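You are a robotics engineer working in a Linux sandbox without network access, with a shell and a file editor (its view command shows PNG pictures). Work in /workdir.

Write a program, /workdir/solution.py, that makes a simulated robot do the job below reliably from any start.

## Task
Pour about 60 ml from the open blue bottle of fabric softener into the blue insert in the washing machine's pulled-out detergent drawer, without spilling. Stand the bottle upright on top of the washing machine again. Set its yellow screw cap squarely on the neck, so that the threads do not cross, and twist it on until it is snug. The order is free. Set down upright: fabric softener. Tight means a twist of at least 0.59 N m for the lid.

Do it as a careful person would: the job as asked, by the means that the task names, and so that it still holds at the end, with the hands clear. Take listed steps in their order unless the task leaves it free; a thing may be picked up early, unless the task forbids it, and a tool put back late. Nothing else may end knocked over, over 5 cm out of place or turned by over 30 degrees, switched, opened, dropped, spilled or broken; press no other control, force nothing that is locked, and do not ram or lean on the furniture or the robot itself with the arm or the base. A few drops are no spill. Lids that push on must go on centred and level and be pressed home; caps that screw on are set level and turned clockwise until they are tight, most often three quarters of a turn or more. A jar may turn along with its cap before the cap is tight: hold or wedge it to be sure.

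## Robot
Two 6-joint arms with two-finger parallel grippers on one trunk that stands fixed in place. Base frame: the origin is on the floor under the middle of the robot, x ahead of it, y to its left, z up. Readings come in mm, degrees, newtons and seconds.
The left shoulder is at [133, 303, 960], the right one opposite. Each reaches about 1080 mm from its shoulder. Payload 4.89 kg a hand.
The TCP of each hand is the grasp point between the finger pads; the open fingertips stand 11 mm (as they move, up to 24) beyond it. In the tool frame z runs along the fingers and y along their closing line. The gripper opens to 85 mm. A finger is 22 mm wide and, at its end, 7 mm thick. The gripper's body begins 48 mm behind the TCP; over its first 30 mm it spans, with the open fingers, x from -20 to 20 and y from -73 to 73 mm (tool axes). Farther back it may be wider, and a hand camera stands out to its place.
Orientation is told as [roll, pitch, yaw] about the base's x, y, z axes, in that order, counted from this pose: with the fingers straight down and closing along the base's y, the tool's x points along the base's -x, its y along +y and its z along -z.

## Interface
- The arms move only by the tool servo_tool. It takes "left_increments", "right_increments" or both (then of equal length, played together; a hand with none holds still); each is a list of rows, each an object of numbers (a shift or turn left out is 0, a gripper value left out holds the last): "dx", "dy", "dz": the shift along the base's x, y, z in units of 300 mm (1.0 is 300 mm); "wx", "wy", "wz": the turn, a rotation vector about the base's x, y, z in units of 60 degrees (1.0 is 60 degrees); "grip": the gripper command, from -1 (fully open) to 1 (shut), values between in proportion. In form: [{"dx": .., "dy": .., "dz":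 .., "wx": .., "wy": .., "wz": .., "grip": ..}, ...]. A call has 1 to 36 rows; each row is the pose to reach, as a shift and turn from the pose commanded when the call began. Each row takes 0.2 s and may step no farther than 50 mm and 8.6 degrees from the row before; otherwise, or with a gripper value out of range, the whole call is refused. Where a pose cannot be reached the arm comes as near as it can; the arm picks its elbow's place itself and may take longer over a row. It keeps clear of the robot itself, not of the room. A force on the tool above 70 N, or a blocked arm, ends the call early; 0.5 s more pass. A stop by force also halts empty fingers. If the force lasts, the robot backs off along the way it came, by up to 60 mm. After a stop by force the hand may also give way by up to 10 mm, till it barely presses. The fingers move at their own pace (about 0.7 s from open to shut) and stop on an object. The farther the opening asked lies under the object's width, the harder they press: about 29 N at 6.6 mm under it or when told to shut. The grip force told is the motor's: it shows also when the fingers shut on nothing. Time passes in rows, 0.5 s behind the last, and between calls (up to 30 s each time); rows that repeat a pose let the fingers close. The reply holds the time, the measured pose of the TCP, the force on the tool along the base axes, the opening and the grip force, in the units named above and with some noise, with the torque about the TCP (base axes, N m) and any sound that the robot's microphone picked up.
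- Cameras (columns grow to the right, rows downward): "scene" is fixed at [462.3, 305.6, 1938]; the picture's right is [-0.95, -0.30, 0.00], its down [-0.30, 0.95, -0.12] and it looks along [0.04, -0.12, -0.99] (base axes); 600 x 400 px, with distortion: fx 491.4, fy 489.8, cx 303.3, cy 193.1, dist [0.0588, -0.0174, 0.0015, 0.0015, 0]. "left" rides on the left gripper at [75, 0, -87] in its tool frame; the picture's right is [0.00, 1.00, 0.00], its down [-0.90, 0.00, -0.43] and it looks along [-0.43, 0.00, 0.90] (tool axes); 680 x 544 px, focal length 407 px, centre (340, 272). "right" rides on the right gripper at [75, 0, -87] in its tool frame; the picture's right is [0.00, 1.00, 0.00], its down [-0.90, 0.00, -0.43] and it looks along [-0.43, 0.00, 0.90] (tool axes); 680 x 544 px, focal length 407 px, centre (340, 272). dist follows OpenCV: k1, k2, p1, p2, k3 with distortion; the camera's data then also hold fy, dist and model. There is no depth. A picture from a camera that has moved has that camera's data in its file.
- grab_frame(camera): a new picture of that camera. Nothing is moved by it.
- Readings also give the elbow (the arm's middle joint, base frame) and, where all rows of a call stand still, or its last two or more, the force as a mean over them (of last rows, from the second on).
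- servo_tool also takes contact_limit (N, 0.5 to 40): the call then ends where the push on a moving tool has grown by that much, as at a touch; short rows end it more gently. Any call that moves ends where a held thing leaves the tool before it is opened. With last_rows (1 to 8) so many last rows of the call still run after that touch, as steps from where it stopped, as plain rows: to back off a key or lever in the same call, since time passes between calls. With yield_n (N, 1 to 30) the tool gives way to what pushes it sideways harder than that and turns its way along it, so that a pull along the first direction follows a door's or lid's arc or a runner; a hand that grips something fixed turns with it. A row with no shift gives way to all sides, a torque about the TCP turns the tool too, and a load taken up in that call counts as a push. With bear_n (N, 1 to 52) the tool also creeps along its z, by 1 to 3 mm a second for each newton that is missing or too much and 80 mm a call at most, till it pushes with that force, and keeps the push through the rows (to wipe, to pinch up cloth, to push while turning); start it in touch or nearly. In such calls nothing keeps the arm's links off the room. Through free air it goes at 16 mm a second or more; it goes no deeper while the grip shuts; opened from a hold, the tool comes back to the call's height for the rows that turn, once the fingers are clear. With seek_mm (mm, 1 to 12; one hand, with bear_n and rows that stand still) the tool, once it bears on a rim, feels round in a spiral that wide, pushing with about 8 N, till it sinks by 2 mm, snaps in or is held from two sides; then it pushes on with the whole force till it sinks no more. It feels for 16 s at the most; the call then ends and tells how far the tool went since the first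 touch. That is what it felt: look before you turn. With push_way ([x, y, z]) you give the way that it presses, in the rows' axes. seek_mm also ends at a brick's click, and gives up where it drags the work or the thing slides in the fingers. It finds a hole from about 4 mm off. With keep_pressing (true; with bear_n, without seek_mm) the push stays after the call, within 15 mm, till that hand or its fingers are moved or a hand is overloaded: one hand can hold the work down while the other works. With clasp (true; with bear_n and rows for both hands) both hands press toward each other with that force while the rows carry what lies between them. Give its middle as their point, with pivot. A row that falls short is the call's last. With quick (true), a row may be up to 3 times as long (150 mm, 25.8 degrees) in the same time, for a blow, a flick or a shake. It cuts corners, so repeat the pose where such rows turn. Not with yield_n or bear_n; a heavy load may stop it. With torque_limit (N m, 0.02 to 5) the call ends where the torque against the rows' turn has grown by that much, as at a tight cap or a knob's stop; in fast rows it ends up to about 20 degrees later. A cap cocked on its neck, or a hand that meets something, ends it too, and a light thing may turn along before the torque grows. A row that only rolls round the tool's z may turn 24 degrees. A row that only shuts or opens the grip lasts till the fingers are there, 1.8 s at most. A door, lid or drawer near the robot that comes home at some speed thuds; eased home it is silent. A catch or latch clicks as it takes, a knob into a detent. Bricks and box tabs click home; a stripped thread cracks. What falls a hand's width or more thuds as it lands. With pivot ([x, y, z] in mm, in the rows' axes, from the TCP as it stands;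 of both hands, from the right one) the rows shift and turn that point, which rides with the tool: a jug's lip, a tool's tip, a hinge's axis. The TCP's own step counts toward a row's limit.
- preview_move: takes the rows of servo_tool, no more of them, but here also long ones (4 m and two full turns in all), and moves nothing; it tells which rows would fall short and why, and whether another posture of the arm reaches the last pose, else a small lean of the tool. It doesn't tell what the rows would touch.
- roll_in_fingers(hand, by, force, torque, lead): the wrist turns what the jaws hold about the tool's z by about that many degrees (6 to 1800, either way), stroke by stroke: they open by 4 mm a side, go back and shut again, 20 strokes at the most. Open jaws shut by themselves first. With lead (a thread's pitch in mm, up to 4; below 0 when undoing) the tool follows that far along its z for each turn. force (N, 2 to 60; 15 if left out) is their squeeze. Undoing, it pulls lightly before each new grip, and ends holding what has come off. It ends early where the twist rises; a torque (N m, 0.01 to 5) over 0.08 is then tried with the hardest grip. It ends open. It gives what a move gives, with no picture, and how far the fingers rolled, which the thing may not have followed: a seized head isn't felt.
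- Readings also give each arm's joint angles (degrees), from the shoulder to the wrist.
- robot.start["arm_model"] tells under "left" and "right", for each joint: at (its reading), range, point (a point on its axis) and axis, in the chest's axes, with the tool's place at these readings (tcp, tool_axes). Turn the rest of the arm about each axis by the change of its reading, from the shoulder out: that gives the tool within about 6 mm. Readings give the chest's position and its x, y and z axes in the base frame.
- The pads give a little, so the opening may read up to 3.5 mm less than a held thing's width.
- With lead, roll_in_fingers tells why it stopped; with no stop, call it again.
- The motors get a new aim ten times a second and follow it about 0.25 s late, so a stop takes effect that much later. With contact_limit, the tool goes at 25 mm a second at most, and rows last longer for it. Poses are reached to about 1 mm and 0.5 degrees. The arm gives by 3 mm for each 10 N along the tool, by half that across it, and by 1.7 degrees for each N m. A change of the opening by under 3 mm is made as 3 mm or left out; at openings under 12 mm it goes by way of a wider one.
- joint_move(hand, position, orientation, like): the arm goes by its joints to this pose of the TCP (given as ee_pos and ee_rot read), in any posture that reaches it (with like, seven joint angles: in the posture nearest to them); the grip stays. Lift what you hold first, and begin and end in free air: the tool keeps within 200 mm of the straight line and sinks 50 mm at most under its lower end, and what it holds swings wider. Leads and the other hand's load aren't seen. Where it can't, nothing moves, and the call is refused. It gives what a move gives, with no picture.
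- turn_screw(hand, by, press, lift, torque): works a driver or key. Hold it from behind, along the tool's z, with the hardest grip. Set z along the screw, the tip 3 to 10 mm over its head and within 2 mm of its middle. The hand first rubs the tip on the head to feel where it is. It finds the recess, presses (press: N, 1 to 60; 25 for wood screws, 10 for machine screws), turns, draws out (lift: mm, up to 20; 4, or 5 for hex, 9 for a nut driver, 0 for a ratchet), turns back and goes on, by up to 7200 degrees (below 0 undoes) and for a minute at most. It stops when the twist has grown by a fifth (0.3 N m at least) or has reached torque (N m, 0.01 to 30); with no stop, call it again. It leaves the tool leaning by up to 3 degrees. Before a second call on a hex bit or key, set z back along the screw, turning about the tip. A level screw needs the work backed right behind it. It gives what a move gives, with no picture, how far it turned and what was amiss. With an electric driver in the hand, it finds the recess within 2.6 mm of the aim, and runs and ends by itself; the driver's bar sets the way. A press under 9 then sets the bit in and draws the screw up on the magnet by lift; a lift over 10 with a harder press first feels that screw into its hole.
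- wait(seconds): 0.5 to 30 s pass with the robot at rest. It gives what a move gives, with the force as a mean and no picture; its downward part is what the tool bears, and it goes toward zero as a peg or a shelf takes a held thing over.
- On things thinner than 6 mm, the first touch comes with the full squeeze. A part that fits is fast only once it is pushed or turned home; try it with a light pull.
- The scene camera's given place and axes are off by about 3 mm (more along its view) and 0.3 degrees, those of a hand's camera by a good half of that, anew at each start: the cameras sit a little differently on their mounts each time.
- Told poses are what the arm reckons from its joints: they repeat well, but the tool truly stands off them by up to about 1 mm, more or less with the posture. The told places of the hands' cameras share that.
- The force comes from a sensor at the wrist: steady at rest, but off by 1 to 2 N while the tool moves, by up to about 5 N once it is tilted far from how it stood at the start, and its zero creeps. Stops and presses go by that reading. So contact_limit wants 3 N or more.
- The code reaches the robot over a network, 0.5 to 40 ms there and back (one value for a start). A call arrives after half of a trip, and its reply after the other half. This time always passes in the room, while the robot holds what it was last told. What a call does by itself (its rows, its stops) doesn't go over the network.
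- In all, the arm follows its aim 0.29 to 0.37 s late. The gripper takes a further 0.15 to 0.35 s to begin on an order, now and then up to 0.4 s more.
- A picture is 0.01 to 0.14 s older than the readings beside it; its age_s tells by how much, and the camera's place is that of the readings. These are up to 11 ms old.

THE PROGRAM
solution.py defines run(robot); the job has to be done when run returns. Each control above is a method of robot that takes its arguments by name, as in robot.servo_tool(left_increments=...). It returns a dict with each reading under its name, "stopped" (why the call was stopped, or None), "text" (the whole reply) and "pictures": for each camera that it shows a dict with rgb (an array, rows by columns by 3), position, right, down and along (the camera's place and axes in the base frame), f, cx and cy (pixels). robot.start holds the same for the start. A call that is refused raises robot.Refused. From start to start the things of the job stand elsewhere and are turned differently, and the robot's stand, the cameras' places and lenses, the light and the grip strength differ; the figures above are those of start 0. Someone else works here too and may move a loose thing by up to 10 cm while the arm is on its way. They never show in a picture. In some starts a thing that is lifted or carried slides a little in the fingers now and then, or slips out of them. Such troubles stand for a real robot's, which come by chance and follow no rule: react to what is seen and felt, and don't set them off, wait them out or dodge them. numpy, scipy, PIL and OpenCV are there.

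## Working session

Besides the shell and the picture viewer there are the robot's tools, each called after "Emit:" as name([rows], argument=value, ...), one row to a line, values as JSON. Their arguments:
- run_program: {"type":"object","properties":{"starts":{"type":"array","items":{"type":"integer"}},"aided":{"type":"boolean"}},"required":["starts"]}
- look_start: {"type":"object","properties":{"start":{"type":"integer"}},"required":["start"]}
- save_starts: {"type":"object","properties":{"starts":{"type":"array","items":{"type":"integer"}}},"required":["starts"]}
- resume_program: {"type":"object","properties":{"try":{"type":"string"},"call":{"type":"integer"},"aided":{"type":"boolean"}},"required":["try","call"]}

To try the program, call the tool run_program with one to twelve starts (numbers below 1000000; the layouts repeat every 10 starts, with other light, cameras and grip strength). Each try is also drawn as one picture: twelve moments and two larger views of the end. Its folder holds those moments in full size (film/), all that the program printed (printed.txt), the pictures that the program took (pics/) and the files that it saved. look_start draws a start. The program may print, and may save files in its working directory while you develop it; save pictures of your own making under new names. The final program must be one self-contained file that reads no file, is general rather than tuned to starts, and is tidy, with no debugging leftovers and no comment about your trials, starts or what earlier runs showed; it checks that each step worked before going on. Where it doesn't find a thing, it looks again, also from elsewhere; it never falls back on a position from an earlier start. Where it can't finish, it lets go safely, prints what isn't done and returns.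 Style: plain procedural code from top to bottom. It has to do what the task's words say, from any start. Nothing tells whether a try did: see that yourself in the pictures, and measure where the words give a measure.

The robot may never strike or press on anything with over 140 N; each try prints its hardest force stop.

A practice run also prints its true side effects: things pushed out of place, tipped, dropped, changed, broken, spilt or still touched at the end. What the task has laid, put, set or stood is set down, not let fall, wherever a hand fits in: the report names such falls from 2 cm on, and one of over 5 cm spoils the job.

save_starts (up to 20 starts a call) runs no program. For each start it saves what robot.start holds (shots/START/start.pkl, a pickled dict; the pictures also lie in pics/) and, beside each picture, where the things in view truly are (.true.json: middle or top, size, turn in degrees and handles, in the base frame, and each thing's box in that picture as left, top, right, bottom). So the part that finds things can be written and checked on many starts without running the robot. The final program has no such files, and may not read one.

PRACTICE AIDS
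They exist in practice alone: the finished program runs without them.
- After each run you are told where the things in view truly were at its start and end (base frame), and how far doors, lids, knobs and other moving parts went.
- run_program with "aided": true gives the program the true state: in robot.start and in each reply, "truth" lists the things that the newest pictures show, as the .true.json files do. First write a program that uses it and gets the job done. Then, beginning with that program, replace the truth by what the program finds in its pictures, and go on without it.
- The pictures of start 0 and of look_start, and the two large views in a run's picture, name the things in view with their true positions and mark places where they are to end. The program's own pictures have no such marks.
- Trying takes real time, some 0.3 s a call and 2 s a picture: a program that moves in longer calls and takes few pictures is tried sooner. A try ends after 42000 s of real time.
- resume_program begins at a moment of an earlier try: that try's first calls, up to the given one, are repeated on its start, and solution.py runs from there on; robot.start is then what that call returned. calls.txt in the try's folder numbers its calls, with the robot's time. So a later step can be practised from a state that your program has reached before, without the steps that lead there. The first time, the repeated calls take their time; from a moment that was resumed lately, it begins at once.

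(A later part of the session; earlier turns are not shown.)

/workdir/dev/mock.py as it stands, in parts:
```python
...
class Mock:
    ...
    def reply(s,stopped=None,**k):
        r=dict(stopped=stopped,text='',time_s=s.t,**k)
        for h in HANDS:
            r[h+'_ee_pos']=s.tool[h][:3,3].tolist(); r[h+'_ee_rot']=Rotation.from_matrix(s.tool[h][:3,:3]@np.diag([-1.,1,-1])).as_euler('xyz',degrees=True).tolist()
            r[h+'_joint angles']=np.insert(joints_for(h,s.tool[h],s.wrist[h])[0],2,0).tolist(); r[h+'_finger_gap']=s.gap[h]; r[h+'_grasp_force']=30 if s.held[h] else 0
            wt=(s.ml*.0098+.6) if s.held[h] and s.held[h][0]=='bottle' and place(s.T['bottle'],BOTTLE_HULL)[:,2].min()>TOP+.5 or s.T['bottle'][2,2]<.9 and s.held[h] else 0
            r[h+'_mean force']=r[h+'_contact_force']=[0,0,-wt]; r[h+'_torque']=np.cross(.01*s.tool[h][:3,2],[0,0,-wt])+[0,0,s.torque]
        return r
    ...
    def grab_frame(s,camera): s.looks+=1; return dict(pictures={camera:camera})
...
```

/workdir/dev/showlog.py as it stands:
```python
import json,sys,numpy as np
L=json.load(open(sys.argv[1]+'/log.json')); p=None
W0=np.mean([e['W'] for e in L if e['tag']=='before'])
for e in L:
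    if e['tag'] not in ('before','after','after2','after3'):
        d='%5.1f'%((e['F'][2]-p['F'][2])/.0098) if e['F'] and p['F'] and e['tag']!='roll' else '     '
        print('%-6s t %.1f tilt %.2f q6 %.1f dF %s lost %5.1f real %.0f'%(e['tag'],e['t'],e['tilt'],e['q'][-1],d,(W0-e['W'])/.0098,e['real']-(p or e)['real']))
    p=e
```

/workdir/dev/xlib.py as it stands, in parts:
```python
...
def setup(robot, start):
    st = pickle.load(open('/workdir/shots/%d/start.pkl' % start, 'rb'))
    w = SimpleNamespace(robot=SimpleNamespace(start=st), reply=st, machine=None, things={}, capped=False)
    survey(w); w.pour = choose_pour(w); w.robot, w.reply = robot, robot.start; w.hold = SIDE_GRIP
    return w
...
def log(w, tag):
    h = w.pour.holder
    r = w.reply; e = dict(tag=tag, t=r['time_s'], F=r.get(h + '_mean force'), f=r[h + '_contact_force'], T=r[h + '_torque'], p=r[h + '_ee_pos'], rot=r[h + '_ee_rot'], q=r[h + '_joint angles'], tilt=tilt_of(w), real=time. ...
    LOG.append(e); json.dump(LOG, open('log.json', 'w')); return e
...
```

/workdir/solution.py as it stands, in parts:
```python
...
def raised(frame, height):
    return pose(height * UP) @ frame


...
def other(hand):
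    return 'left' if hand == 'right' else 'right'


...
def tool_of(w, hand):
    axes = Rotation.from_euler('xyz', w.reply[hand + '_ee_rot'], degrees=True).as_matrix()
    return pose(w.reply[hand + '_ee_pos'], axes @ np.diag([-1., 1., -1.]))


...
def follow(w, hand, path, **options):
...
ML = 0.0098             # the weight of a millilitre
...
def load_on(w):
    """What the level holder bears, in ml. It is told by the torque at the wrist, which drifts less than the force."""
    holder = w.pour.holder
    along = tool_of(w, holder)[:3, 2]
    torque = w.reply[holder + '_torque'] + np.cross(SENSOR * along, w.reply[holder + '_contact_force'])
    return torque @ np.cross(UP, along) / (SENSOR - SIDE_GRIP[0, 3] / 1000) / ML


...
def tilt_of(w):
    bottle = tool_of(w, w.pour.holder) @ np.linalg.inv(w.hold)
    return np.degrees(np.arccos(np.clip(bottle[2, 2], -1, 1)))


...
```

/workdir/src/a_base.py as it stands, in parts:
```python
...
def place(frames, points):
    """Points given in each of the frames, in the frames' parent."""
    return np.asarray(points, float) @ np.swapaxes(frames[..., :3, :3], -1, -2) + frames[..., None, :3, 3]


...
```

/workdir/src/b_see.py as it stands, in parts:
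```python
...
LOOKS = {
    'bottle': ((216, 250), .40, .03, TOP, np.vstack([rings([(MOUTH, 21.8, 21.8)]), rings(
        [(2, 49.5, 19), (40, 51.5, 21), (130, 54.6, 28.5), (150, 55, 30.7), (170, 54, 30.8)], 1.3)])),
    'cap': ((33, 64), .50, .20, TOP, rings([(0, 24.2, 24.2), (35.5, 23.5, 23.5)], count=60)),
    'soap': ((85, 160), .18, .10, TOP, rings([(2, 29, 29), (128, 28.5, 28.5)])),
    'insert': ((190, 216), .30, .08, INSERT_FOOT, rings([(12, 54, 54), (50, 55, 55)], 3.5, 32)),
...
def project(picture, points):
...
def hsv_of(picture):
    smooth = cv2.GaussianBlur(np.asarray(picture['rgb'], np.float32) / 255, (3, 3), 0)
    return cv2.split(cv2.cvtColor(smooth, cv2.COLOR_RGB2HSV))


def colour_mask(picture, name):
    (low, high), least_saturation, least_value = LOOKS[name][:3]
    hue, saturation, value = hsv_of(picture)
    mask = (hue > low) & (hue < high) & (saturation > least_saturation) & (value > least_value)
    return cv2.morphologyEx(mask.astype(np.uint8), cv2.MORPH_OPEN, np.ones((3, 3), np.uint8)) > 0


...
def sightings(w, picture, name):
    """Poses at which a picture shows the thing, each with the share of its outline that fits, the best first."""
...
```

View /workdir/runs/017_start4/film.png

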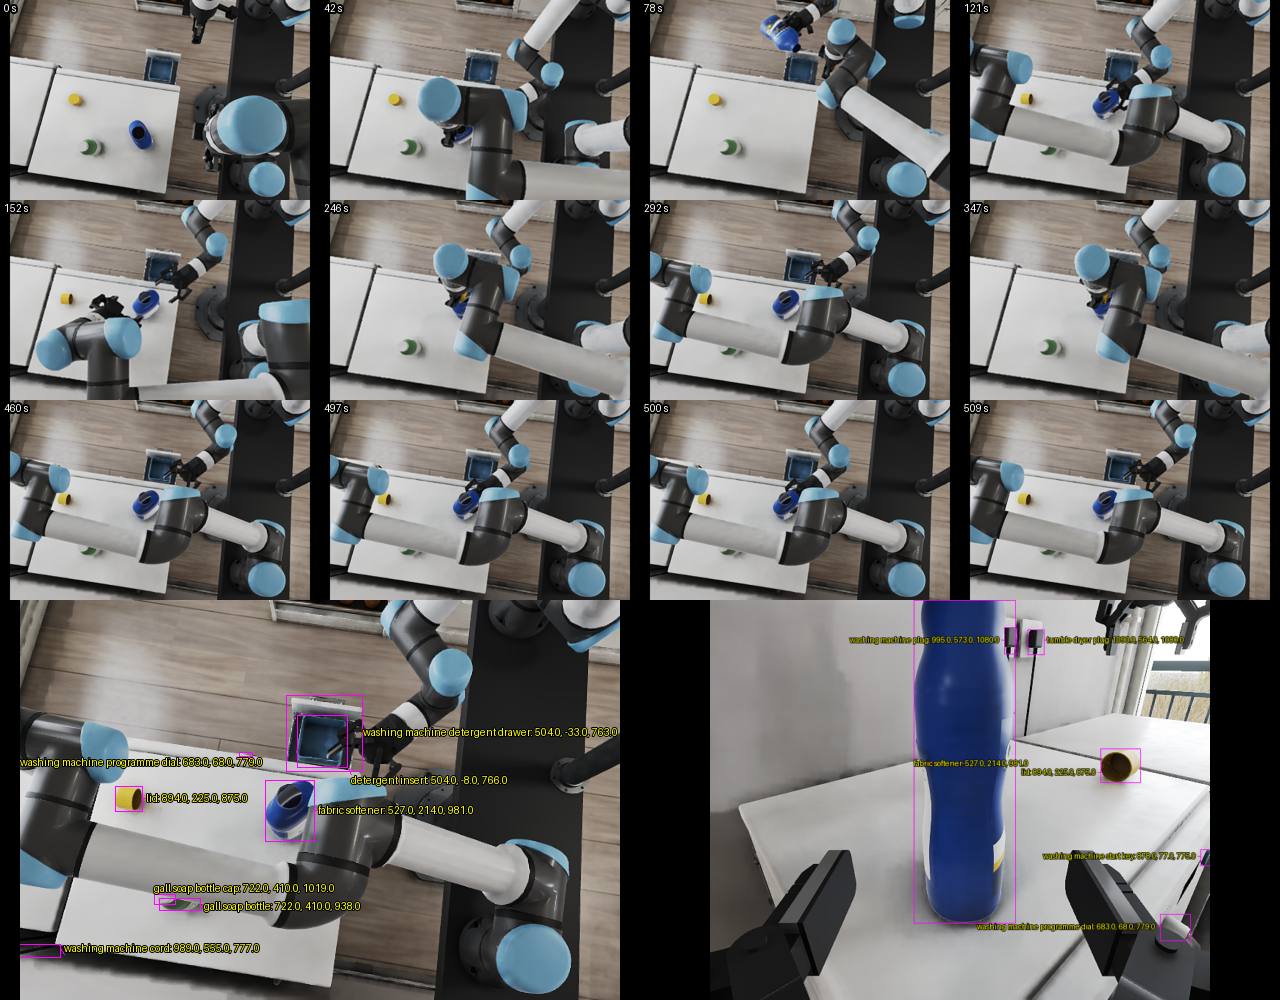

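View /workdir/runs/017_start5/film.png

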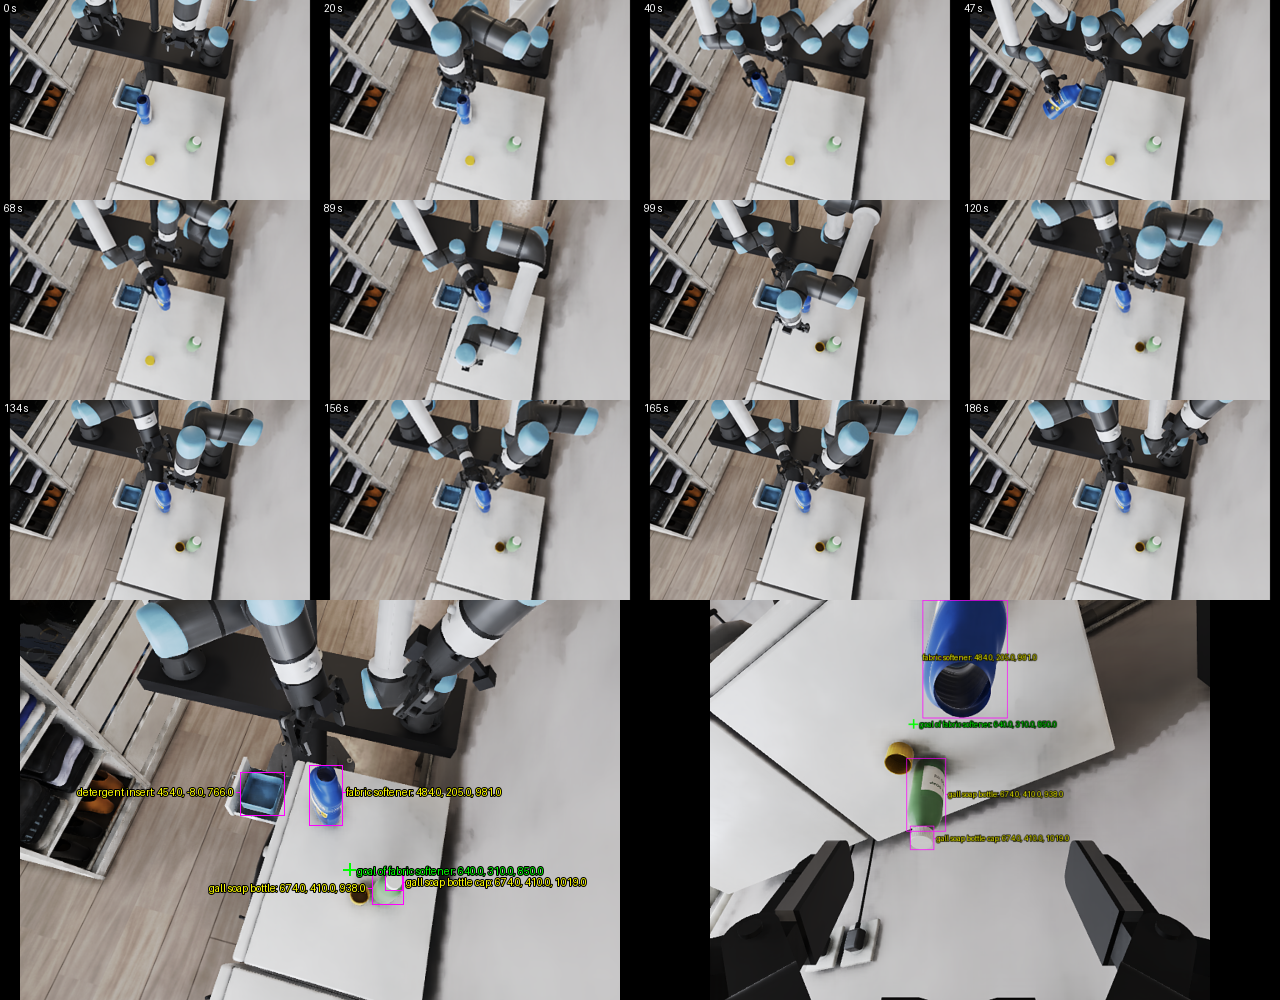

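```bash
cd /workdir && ls runs/017_start4/pics | grep png | tr '\n' ' '; echo; ls runs/017_start5/pics | grep png | tr '\n' ' '; echo; cat runs/017_start5/calls.txt | cut -c1-150 | sed -n 45,70p; cat dev/mont.py dev/crop.py; cat runs/017_start5/pics/$(ls runs/017_start5/pics | grep json | tail -1)
```

```text
000_left.png 000_right.png 000_scene.png 003_left.png 005_left.png 017_left.png 021_left.png 023_left.png 038_left.png 039_left.png 040_scene.png 060_left.png 062_left.png 072_scene.png 073_right.png 074_left.png 075_scene.png 076_right.png 077_left.png 082_scene.png 083_right.png 086_left.png 089_left.png 092_left.png 097_left.png 099_left.png 104_left.png 106_left.png 111_left.png 114_left.png 117_left.png 121_left.png 124_left.png 127_left.png 131_left.png 134_left.png 137_left.png 141_left.png 144_left.png 155_scene.png 156_right.png 157_left.png 158_scene.png 159_right.png 160_left.png 164_scene.png 165_right.png 167_left.png 173_left.png 174_left.png 176_left.png 180_left.png 181_scene.png 182_left.png 184_left.png 185_scene.png 186_left.png 188_left.png 189_scene.png 190_left.png 192_left.png 194_left.png 198_left.png 200_left.png 205_left.png 207_left.png 211_left.png 215_left.png 218_left.png 221_left.png 225_left.png 228_left.png 231_left.png 235_left.png 238_left.png 248_scene.png 249_right.png 250_left.png 251_scene.png 252_right.png 253_left.png 257_scene.png 258_right.png 260_left.png 265_left.png 266_left.png 268_left.png 273_left.png 274_scene.png 275_left.png 277_left.png 278_scene.png 279_left.png 281_left.png 282_scene.png 283_left.png 285_left.png 286_scene.png 287_left.png 289_left.png 290_scene.png 291_left.png 296_scene.png 297_right.png 298_left.png 299_scene.png 300_right.png 301_left.png 
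000_left.png 000_right.png 000_scene.png 003_left.png 010_left.png 011_left.png 013_left.png 027_left.png 028_left.png 029_scene.png 050_left.png 052_left.png 057_left.png 063_scene.png 064_right.png 065_left.png 066_scene.png 067_right.png 068_left.png 073_scene.png 074_right.png 078_scene.png 079_right.png 080_left.png 084_scene.png 085_right.png 086_left.png 089_left.png 092_left.png 095_left.png 102_scene.png 103_right.png 104_left.png 105_scene.png 106_right.png 107_left.png 111_scene.png 112_right.png 
45 93.8 s servo_tool
46 95.4 s servo_tool
47 96.6 s servo_tool
48 98.8 s servo_tool
49 98.8 s grab_frame
50 98.8 s grab_frame
51 98.8 s grab_frame
52 99.0 s grab_frame
53 99.0 s grab_frame
54 99.0 s grab_frame
55 101.3 s servo_tool
56 105.7 s joint_move
57 106.5 s servo_tool
58 106.5 s grab_frame
59 106.5 s grab_frame
60 119.8 s servo_tool
61 120.6 s servo_tool
62 120.6 s grab_frame
63 120.6 s grab_frame
64 120.6 s grab_frame
65 133.6 s servo_tool
66 134.4 s servo_tool
67 134.4 s grab_frame
68 134.4 s grab_frame
69 134.5 s grab_frame
70 146.7 s servo_tool
import sys, numpy as np, cv2
from PIL import Image
out, cols, w = sys.argv[1], int(sys.argv[2]), int(sys.argv[3]); ims=[]
for f in sys.argv[4:]:
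    a=np.array(Image.open(f).convert('RGB')); h=int(w*0.8); b=np.zeros((h,w,3),np.uint8)
    s=min(w/a.shape[1],h/a.shape[0]); a=cv2.resize(a,None,fx=s,fy=s,interpolation=cv2.INTER_AREA if s<1 else cv2.INTER_CUBIC); b[:a.shape[0],:a.shape[1]]=a[:h,:w]
    cv2.putText(b,'/'.join(f.split('/')[-3:]).replace('/pics','').replace('.png',''),(3,14),0,0.45,(255,0,0),1); ims.append(b)
while len(ims)%cols: ims.append(0*ims[0])
Image.fromarray(np.vstack([np.hstack(ims[i:i+cols]) for i in range(0,len(ims),cols)])).save(out)
import sys, numpy as np, cv2
from PIL import Image
out=sys.argv[1]; k=int(sys.argv[2]); ims=[]
for spec in sys.argv[3:]:
    f,box=spec.split(':'); x0,y0,x1,y1=map(int,box.split(','))
    a=np.array(Image.open(f).convert('RGB'))[y0:y1,x0:x1]; a=cv2.resize(a,None,fx=k,fy=k,interpolation=cv2.INTER_CUBIC)
    for x in range((x0+19)//20*20,x1,20): cv2.line(a,(int((x-x0+.5)*k),0),(int((x-x0+.5)*k),8),(255,0,0)); cv2.putText(a,str(x),(int((x-x0)*k)-10,20),0,0.4,(255,0,0))
    for y in range((y0+19)//20*20,y1,20): cv2.line(a,(0,int((y-y0+.5)*k)),(8,int((y-y0+.5)*k)),(255,0,0)); cv2.putText(a,str(y),(10,int((y-y0)*k)+5),0,0.4,(255,0,0))
    ims.append(a)
h=max(a.shape[0] for a in ims); Image.fromarray(np.hstack([np.pad(a,((0,h-a.shape[0]),(0,0),(0,0))) for a in ims])).save(out)
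{"position": [429.9, 109.9, 1306.5], "right": [-0.8666, 0.4992, -0.0009], "down": [0.3477, 0.6051, 0.7162], "along": [0.358, 0.6203, -0.6979], "f": 407.4, "cx": 340.0, "cy": 272.0, "age_s": 0.017}
```

```bash
cd /workdir && P=runs/017_start4/pics; Q=runs/017_start5/pics; python dev/mont.py dev/a.png 4 400 $P/060_left.png $P/074_left.png $P/082_scene.png $P/097_left.png $P/099_left.png $P/104_left.png $P/180_left.png $P/273_left.png $Q/063_scene.png $Q/065_left.png $Q/089_left.png $Q/104_left.png
```

```text
(no output)
```

View /workdir/dev/a.png

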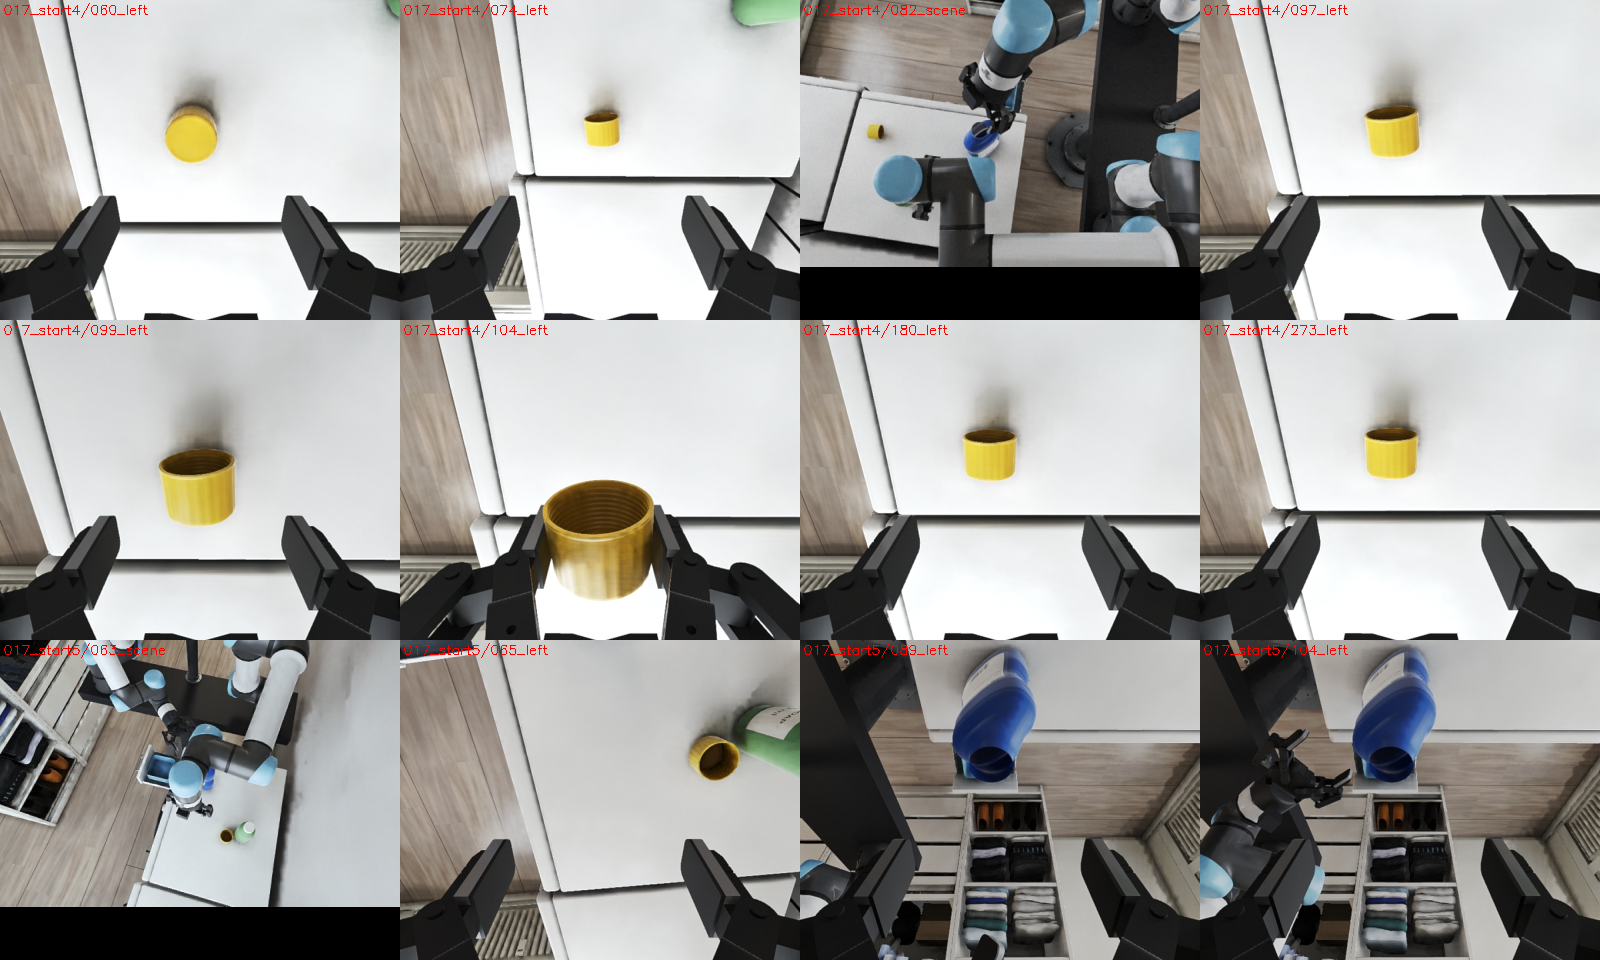

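```bash
cd /workdir && sed -n 1,32p runs/017_start5/calls.txt | tr '\n' ';'; cat > dev/x6.py <<'EOF'

def run(robot):
    w = setup(robot, 5); h = w.pour.holder; c = other(h)
    def truth():
        r = robot.grab_frame(camera='scene'); t = [t for t in r['truth'] if t['name'] == 'fabric softener']
        if t: print('   truth', t[0]['centre'], t[0].get('yaw'), t[0].get('tilt'), 'in tool', (np.linalg.inv(tool_of(w, h)) @ np.r_[t[0]['centre'], 1])[:3].round(1), 'tool tilt %.1f' % tilt_of(w))
    truth()
    for k in range(7):
        out = []
        for _ in range(10):
            tool = tool_of(w, h); follow(w, h, [raised(tool, 5), tool, tool, tool]); log(w, 'b')
            out.append((load_on(w), w.reply[h + '_finger_gap'], w.reply[h + '_mean force'][2] / ML, (w.reply[h + '_torque'] @ tool[:3, 2])))
        out = np.array(out); print('%.0f' % w.reply['time_s'], 'load %.1f' % out[:, 0].mean(), out[:, 0].round(), 'gap', out[:, 1], 'F %.0f' % out[:, 2].mean(), 'Tz %.3f' % out[:, 3].mean())
        truth()
EOF
cat src/[a-g]_*.py dev/xlib.py dev/x6.py > solution.py
```

```text
1 7.6 s servo_tool;2 7.6 s grab_frame;3 9.9 s servo_tool;4 15.0 s joint_move;5 17.8 s servo_tool;6 20.0 s servo_tool;7 20.0 s grab_frame;8 20.1 s grab_frame;9 21.9 s servo_tool;10 21.9 s grab_frame;11 24.1 s servo_tool;12 26.1 s servo_tool;13 27.5 s servo_tool;14 33.5 s servo_tool;15 36.9 s servo_tool;16 38.3 s servo_tool;17 39.7 s servo_tool;18 41.1 s servo_tool;19 47.1 s servo_tool;20 47.1 s grab_frame;21 47.2 s grab_frame;22 47.2 s grab_frame;23 48.0 s servo_tool;24 49.4 s servo_tool;25 50.8 s servo_tool;26 52.2 s servo_tool;27 53.6 s servo_tool;28 59.6 s servo_tool;29 61.8 s servo_tool;30 63.9 s servo_tool;31 67.8 s servo_tool;32 72.7 s servo_tool;
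```

Emit:
resume_program(try="017_start5", call=19, aided=true)

```text
start 5: the program ran to its end; ended at 151 s after 78 calls; force stops 0; side effects: fabric softener tipped; fabric softener is still touched; picture: runs/018_start5/film.png
truly, at the start (base frame, mm): fabric softener middle [571.0, 129.0, 981.0], turned 14.0 degrees; detergent insert middle [454.0, -8.0, 766.0], turned 0.0 degrees; washing machine top top [640.0, 310.0, 850.0], turned -90.0 degrees; gall soap bottle cap middle [674.0, 410.0, 1019.0], turned -90.0 degrees
truly, at the end (base frame, mm): fabric softener middle [546.0, -104.0, 909.0], turned 45.0 degrees; detergent insert middle [454.0, -8.0, 766.0], turned 0.0 degrees; washing machine top top [640.0, 310.0, 850.0], turned -90.0 degrees; washing machine detergent drawer middle [454.0, -33.0, 763.0], slid to 170.0 (shut 0.0, open 170.0); washing machine programme dial middle [633.0, 69.0, 779.0], turned to 0.0 degrees (shut 0.0, open 300.0); lid middle [800.0, 220.0, 868.0], turned -90.0 degrees; washing machine door middle [638.0, 61.0, 510.0], turned to 0.0 degrees (shut 0.0, open 125.0)
truly, parts that move: washing machine detergent drawer slides from 0 (shut) to 170 (open) mm: 170 at the start, 170 to 170 on the way, 170 at the end; washing machine programme dial turns from 0 (shut) to 300 (open) degrees: 0 at the start, 0 to 0 on the way, 0 at the end; washing machine start key slides from 0 (shut) to 2 (open) mm: -0 at the start, -0 to -0 on the way, -0 at the end; washing machine power key slides from 0 (shut) to 2 (open) mm: -0 at the start, -0 to -0 on the way, -0 at the end; washing machine door turns from 0 (shut) to 125 (open) degrees: 0 at the start, 0 to 0 on the way, 0 at the end
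   truth [549.0, -107.0, 908.0] 45.0 66 in tool [26.8  0.9 10.9] tool tilt 67.9
66 load 287.8 [284. 275. 298. 284. 288. 279. 299. 288. 294. 289.] gap [59.9 59.9 59.9 59.9 59.9 59.9 59.9 59.9 59.9 59.9] F -418 Tz 0.062
   truth [548.0, -107.0, 908.0] 45.0 66 in tool [27.4  0.7 10.4] tool tilt 67.9
80 load 292.0 [289. 299. 291. 299. 289. 288. 279. 299. 298. 289.] gap [59.9 59.9 59.9 59.9 59.9 59.9 59.9 59.9 59.9 59.9] F -407 Tz 0.059
   truth [549.0, -106.0, 907.0] 45.0 66 in tool [26.9 -0.1 11.4] tool tilt 67.9
94 load 295.9 [303. 299. 295. 294. 299. 288. 288. 304. 294. 295.] gap [59.9 59.9 59.9 59.9 59.9 59.9 59.9 59.9 59.9 59.9] F -411 Tz 0.049
   truth [549.0, -107.0, 908.0] 45.0 66 in tool [26.8  0.9 11. ] tool tilt 67.9
109 load 290.4 [275. 299. 288. 299. 280. 286. 302. 294. 294. 287.] gap [59.9 59.9 59.9 59.9 59.9 59.9 58.9 58.9 58.9 58.9] F -392 Tz 0.044
   truth [545.0, -104.0, 909.0] 45.0 67 in tool [31.9  0.4 10.2] tool tilt 68.1
123 load 291.2 [302. 293. 298. 297. 294. 278. 283. 293. 298. 277.] gap [58.9 58.9 58.9 58.9 58.9 58.9 58.9 58.9 58.9 58.9] F -385 Tz 0.043
   truth [545.0, -104.0, 909.0] 45.0 67 in tool [31.9  0.2 10.1] tool tilt 68.1
137 load 282.2 [279. 274. 288. 282. 273. 283. 278. 288. 288. 288.] gap [58.9 58.9 58.9 58.9 58.9 58.9 58.9 58.9 58.9 58.9] F -386 Tz 0.049
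   truth [545.0, -104.0, 909.0] 45.0 67 in tool [31.6  0.1 10.3] tool tilt 68.1
151 load 289.7 [296. 293. 278. 293. 292. 286. 292. 292. 283. 293.] gap [58.9 58.9 58.9 58.9 58.9 58.9 58.9 58.9 58.9 58.9] F -404 Tz 0.042
   truth [546.0, -104.0, 909.0] 45.0 67 in tool [31.6  0.  10.4] tool tilt 68.1
```

```bash
cd /workdir && python dev/showlog.py runs/016_start2 | head -70; ls runs/016_start2/pics | grep png | tr '\n' ' '
```

```text
a      t 92.1 tilt 89.60 q6 -89.7 dF -33.7 lost  -4.0 real 201
b      t 93.0 tilt 89.60 q6 -89.7 dF   3.1 lost  -7.7 real 3
roll   t 93.9 tilt 90.10 q6 -90.1 dF       lost  -0.1 real 65
a      t 94.8 tilt 90.10 q6 -90.1 dF       lost  -0.1 real 30
b      t 95.7 tilt 90.10 q6 -90.1 dF  -2.0 lost   3.5 real 4
roll   t 96.6 tilt 90.10 q6 -90.1 dF       lost   9.2 real 3
a      t 97.5 tilt 90.10 q6 -90.1 dF       lost   5.9 real 3
b      t 98.5 tilt 90.10 q6 -90.1 dF   1.0 lost   3.5 real 3
roll   t 99.4 tilt 90.60 q6 -90.5 dF       lost  13.2 real 74
a      t 100.3 tilt 90.60 q6 -90.5 dF       lost  19.2 real 22
b      t 101.2 tilt 90.60 q6 -90.5 dF  -2.0 lost   7.3 real 4
roll   t 102.1 tilt 91.00 q6 -91.0 dF       lost  15.6 real 53
a      t 103.0 tilt 91.00 q6 -91.0 dF       lost  25.1 real 118
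b      t 103.9 tilt 91.00 q6 -91.0 dF   7.1 lost  34.5 real 123
b      t 104.8 tilt 91.00 q6 -91.0 dF   2.0 lost  34.5 real 14
roll   t 105.8 tilt 91.00 q6 -91.0 dF       lost  25.1 real 4
a      t 106.7 tilt 91.00 q6 -91.0 dF       lost  25.2 real 4
b      t 107.6 tilt 91.00 q6 -91.0 dF  -1.0 lost  25.2 real 4
roll   t 108.5 tilt 91.70 q6 -91.8 dF       lost  27.2 real 66
a      t 109.4 tilt 91.70 q6 -91.8 dF       lost  34.1 real 131
b      t 110.3 tilt 91.70 q6 -91.8 dF   6.1 lost  36.8 real 124
b      t 111.2 tilt 91.70 q6 -91.8 dF   2.0 lost  34.1 real 16
roll   t 112.1 tilt 91.70 q6 -91.8 dF       lost  36.7 real 4
a      t 113.0 tilt 91.70 q6 -91.8 dF       lost  40.0 real 3
b      t 114.0 tilt 91.70 q6 -91.8 dF  -2.0 lost  40.1 real 3
roll   t 114.9 tilt 92.20 q6 -92.3 dF       lost  36.7 real 65
a      t 115.8 tilt 92.20 q6 -92.3 dF       lost  49.8 real 149
b      t 116.7 tilt 92.20 q6 -92.3 dF   8.2 lost  49.7 real 139
b      t 117.6 tilt 92.20 q6 -92.3 dF   5.1 lost  55.6 real 24
b      t 118.5 tilt 92.20 q6 -92.3 dF   1.0 lost  55.7 real 4
roll   t 119.4 tilt 92.20 q6 -92.3 dF       lost  47.4 real 4
a      t 120.3 tilt 92.20 q6 -92.3 dF       lost  49.7 real 3
b      t 121.2 tilt 92.20 q6 -92.3 dF   2.0 lost  49.7 real 4
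roll   t 122.2 tilt 92.70 q6 -92.7 dF       lost  56.2 real 73
a      t 123.1 tilt 92.70 q6 -92.7 dF       lost  69.1 real 153
b      t 124.0 tilt 92.70 q6 -92.7 dF  11.2 lost  84.5 real 130
b      t 124.9 tilt 92.70 q6 -92.7 dF   2.0 lost  78.6 real 22
roll   t 125.8 tilt 92.70 q6 -92.7 dF       lost  71.5 real 4
a      t 126.7 tilt 92.70 q6 -92.7 dF       lost  78.6 real 4
b      t 127.6 tilt 92.70 q6 -92.7 dF   1.0 lost  65.7 real 3
roll   t 128.8 tilt 93.10 q6 -93.1 dF       lost  71.4 real 57
a      t 129.8 tilt 93.10 q6 -93.1 dF       lost  83.5 real 155
b      t 130.7 tilt 93.10 q6 -93.1 dF   5.1 lost 106.0 real 155
b      t 131.6 tilt 93.10 q6 -93.1 dF   2.0 lost  96.6 real 39
roll   t 132.5 tilt 93.10 q6 -93.1 dF       lost 100.1 real 4
a      t 133.4 tilt 93.10 q6 -93.1 dF       lost 102.3 real 3
b      t 134.3 tilt 93.10 q6 -93.1 dF   1.0 lost 106.0 real 4
roll   t 135.2 tilt 93.50 q6 -93.6 dF       lost  98.7 real 62
a      t 136.1 tilt 93.50 q6 -93.6 dF       lost 114.1 real 150
b      t 137.0 tilt 93.50 q6 -93.6 dF   8.2 lost 120.1 real 146
b      t 137.9 tilt 93.50 q6 -93.6 dF   5.1 lost 120.1 real 78
b      t 138.9 tilt 93.50 q6 -93.6 dF   0.0 lost 120.3 real 4
roll   t 140.2 tilt 87.30 q6 -87.3 dF       lost 125.8 real 140
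back   t 141.1 tilt 87.30 q6 -87.3 dF       lost 120.9 real 108
back   t 142.0 tilt 87.20 q6 -87.3 dF   2.0 lost 130.5 real 16
034_left.png 061_left.png 063_left.png 065_left.png 067_left.png 069_left.png 072_left.png 074_left.png 076_left.png 078_left.png 080_left.png 082_left.png 085_left.png 087_left.png 089_left.png 091_left.png 093_left.png 095_left.png 098_left.png 100_left.png 102_left.png 104_left.png 106_left.png 108_left.png 110_left.png 113_left.png 115_left.png 117_left.png 119_left.png 121_left.png 123_left.png 125_left.png 128_left.png 130_left.png 132_left.png 134_left.png 136_left.png 138_left.png 140_left.png 142_left.png 145_left.png 147_left.png 149_left.png 151_left.png 153_left.png 155_left.png 157_left.png 159_left.png 162_left.png 164_left.png 166_left.png 168_left.png 170_left.png 172_left.png 174_left.png 195_left.png 196_scene.png 
```

```bash
cd /workdir && P=runs/016_start2/pics; python dev/mont.py dev/a.png 4 400 $P/034_left.png $P/082_left.png $P/085_left.png $P/091_left.png $P/104_left.png $P/110_left.png $P/119_left.png $P/128_left.png $P/136_left.png $P/145_left.png $P/157_left.png $P/195_left.png
```

```text
(no output)
```

View /workdir/dev/a.png

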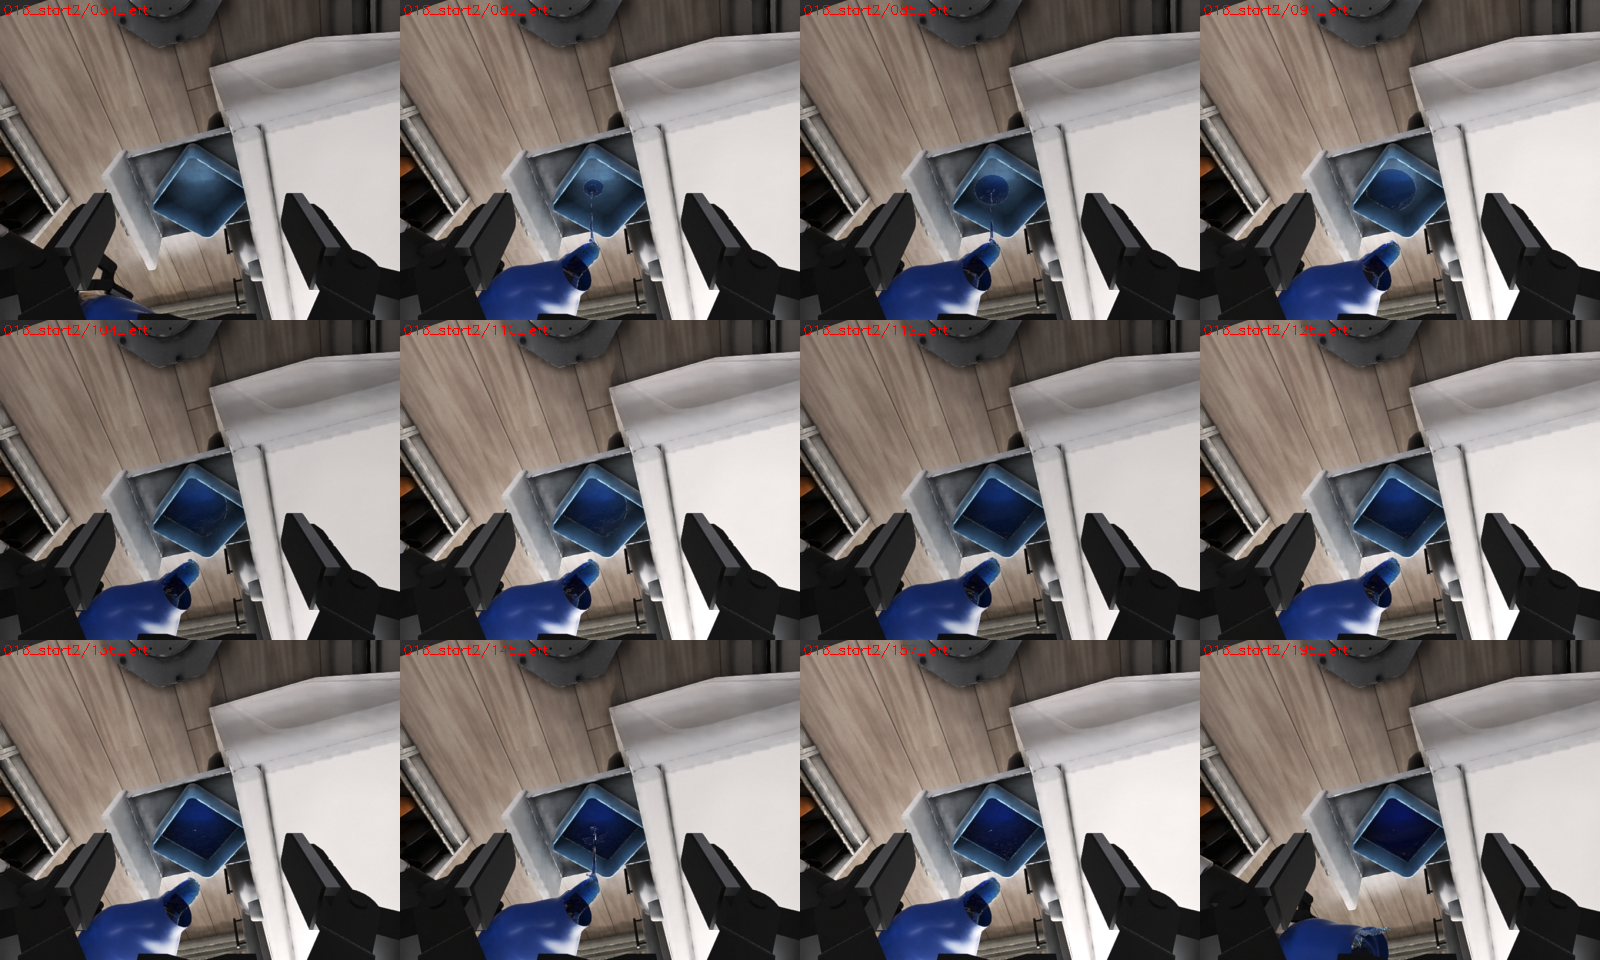

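```bash
cd /workdir && cp -r src /tmp/src_bak_017 && cat > dev/t11.py <<'EOF'
import sys,glob,json,numpy as np,cv2
from PIL import Image
G={}
exec(''.join(open(f).read() for f in sorted(glob.glob('src/[a-b]_*.py'))),G); globals().update({k:v for k,v in G.items() if not k.startswith('__')})
np.set_printoptions(precision=1,suppress=True,linewidth=200)
def load(f):
    p=json.load(open(f[:-4]+'.json')); p['rgb']=np.array(Image.open(f).convert('RGB')); return p
ims=[]
for f in ['runs/017_start4/pics/060_left.png','runs/017_start5/pics/050_left.png','runs/017_start4/pics/097_left.png','runs/017_start5/pics/065_left.png']+sys.argv[1:]:
    p=load(f); m=colour_mask(p,'cap'); w=SimpleNamespace(machine=None,things={})
    sh,fr=sightings(w,p,'cap')[0]; print(f,sh,fr[:3,3])
    a=p['rgb'].copy(); c=project(p,fr[:3,3]+[0,0,18]).astype(int); k=5
    a=cv2.resize(a,None,fx=k,fy=k,interpolation=cv2.INTER_CUBIC); mm=cv2.resize(m.astype(np.uint8),None,fx=k,fy=k,interpolation=cv2.INTER_NEAREST)
    cv2.drawContours(a,cv2.findContours(mm,cv2.RETR_LIST,cv2.CHAIN_APPROX_NONE)[0],-1,(255,0,0))
    cv2.polylines(a,[cv2.convexHull(((project(p,place(fr,LOOKS['cap'][4]))+.5)*k).astype(np.int32))],True,(0,0,255))
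    ims.append(cv2.resize(np.pad(a,((400,400),(400,400),(0,0)))[c[1]*k+60:c[1]*k+740,c[0]*k+60:c[0]*k+740],(400,400),interpolation=cv2.INTER_AREA))
Image.fromarray(np.hstack(ims)).save('dev/a.png')
EOF
python dev/t11.py
```

```text
runs/017_start4/pics/060_left.png 0.65625 [853.  219.9 850. ]
runs/017_start5/pics/050_left.png 0.71875 [800.4 218.6 850. ]
runs/017_start4/pics/097_left.png 0.625 [886.6 223.9 850. ]
runs/017_start5/pics/065_left.png 0.96875 [699.6 350.  850. ]
```

View /workdir/dev/a.png

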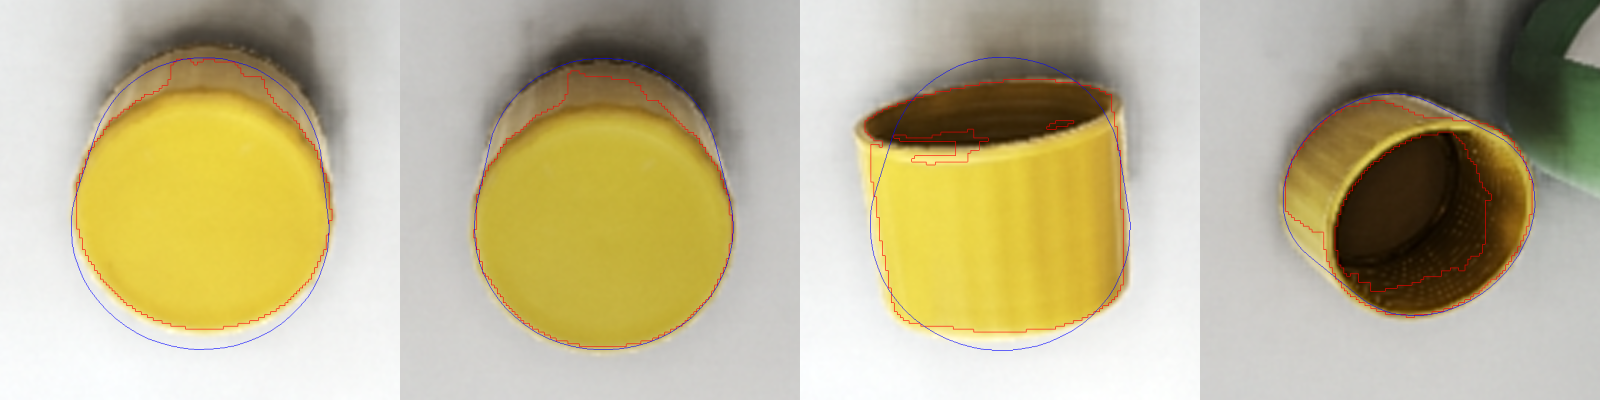

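```bash
cd /workdir && cat > dev/t12.py <<'EOF'
import sys,glob,json,numpy as np,cv2
from PIL import Image
G={}
exec(''.join(open(f).read() for f in sorted(glob.glob('src/[a-b]_*.py'))),G); globals().update({k:v for k,v in G.items() if not k.startswith('__')})
def load(f):
    p=json.load(open(f[:-4]+'.json')); p['rgb']=np.array(Image.open(f).convert('RGB')); return p
rows=[]
fs=['runs/017_start4/pics/060_left.png','runs/017_start5/pics/050_left.png','runs/017_start4/pics/097_left.png','runs/017_start5/pics/065_left.png']
for r in ('017_start2','017_start3','011_start0','011_start7'):
    for f in sorted(glob.glob('runs/%s/pics/*_[lr]*.png'%r)):
        p=load(f); s=sightings(SimpleNamespace(machine=None,things={}),p,'cap')
        if s and np.linalg.norm(s[0][1][:3,3]-p['position'])<270 and abs(p['position'][2]-1090)<40: fs.append(f); break
for f in fs:
    p=load(f); sh,fr=sightings(SimpleNamespace(machine=None,things={}),p,'cap')[0]; c=project(p,fr[:3,3]+[0,0,18]).astype(int)
    h,s,v=hsv_of(p); cut=lambda a:cv2.resize(np.pad(a,((80,80),(80,80),(0,0)))[c[1]:c[1]+160,c[0]:c[0]+160],(200,200),interpolation=cv2.INTER_NEAREST)
    lv=np.zeros(h.shape+(3,),np.uint8)
    for t,col in ((.1,(60,60,60)),(.15,(0,0,255)),(.2,(0,200,255)),(.25,(0,255,0)),(.3,(255,255,0)),(.4,(255,128,0)),(.5,(255,0,0))): lv[s>t]=col
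    hv=np.zeros_like(lv)
    for t,col in ((15,(60,60,60)),(25,(0,0,255)),(30,(0,200,255)),(33,(0,255,0)),(37,(255,255,0)),(42,(255,128,0)),(48,(255,0,0)),(64,(255,255,255))): hv[h>t]=col
    rows.append(np.vstack([cut(p['rgb']),cut(lv),cut(hv)]))
Image.fromarray(np.hstack(rows)).save('dev/a.png'); print(fs)
EOF
python dev/t12.py
```

```text
['runs/017_start4/pics/060_left.png', 'runs/017_start5/pics/050_left.png', 'runs/017_start4/pics/097_left.png', 'runs/017_start5/pics/065_left.png', 'runs/017_start2/pics/045_left.png', 'runs/017_start3/pics/061_left.png', 'runs/011_start0/pics/075_left.png', 'runs/011_start7/pics/075_right.png']
```

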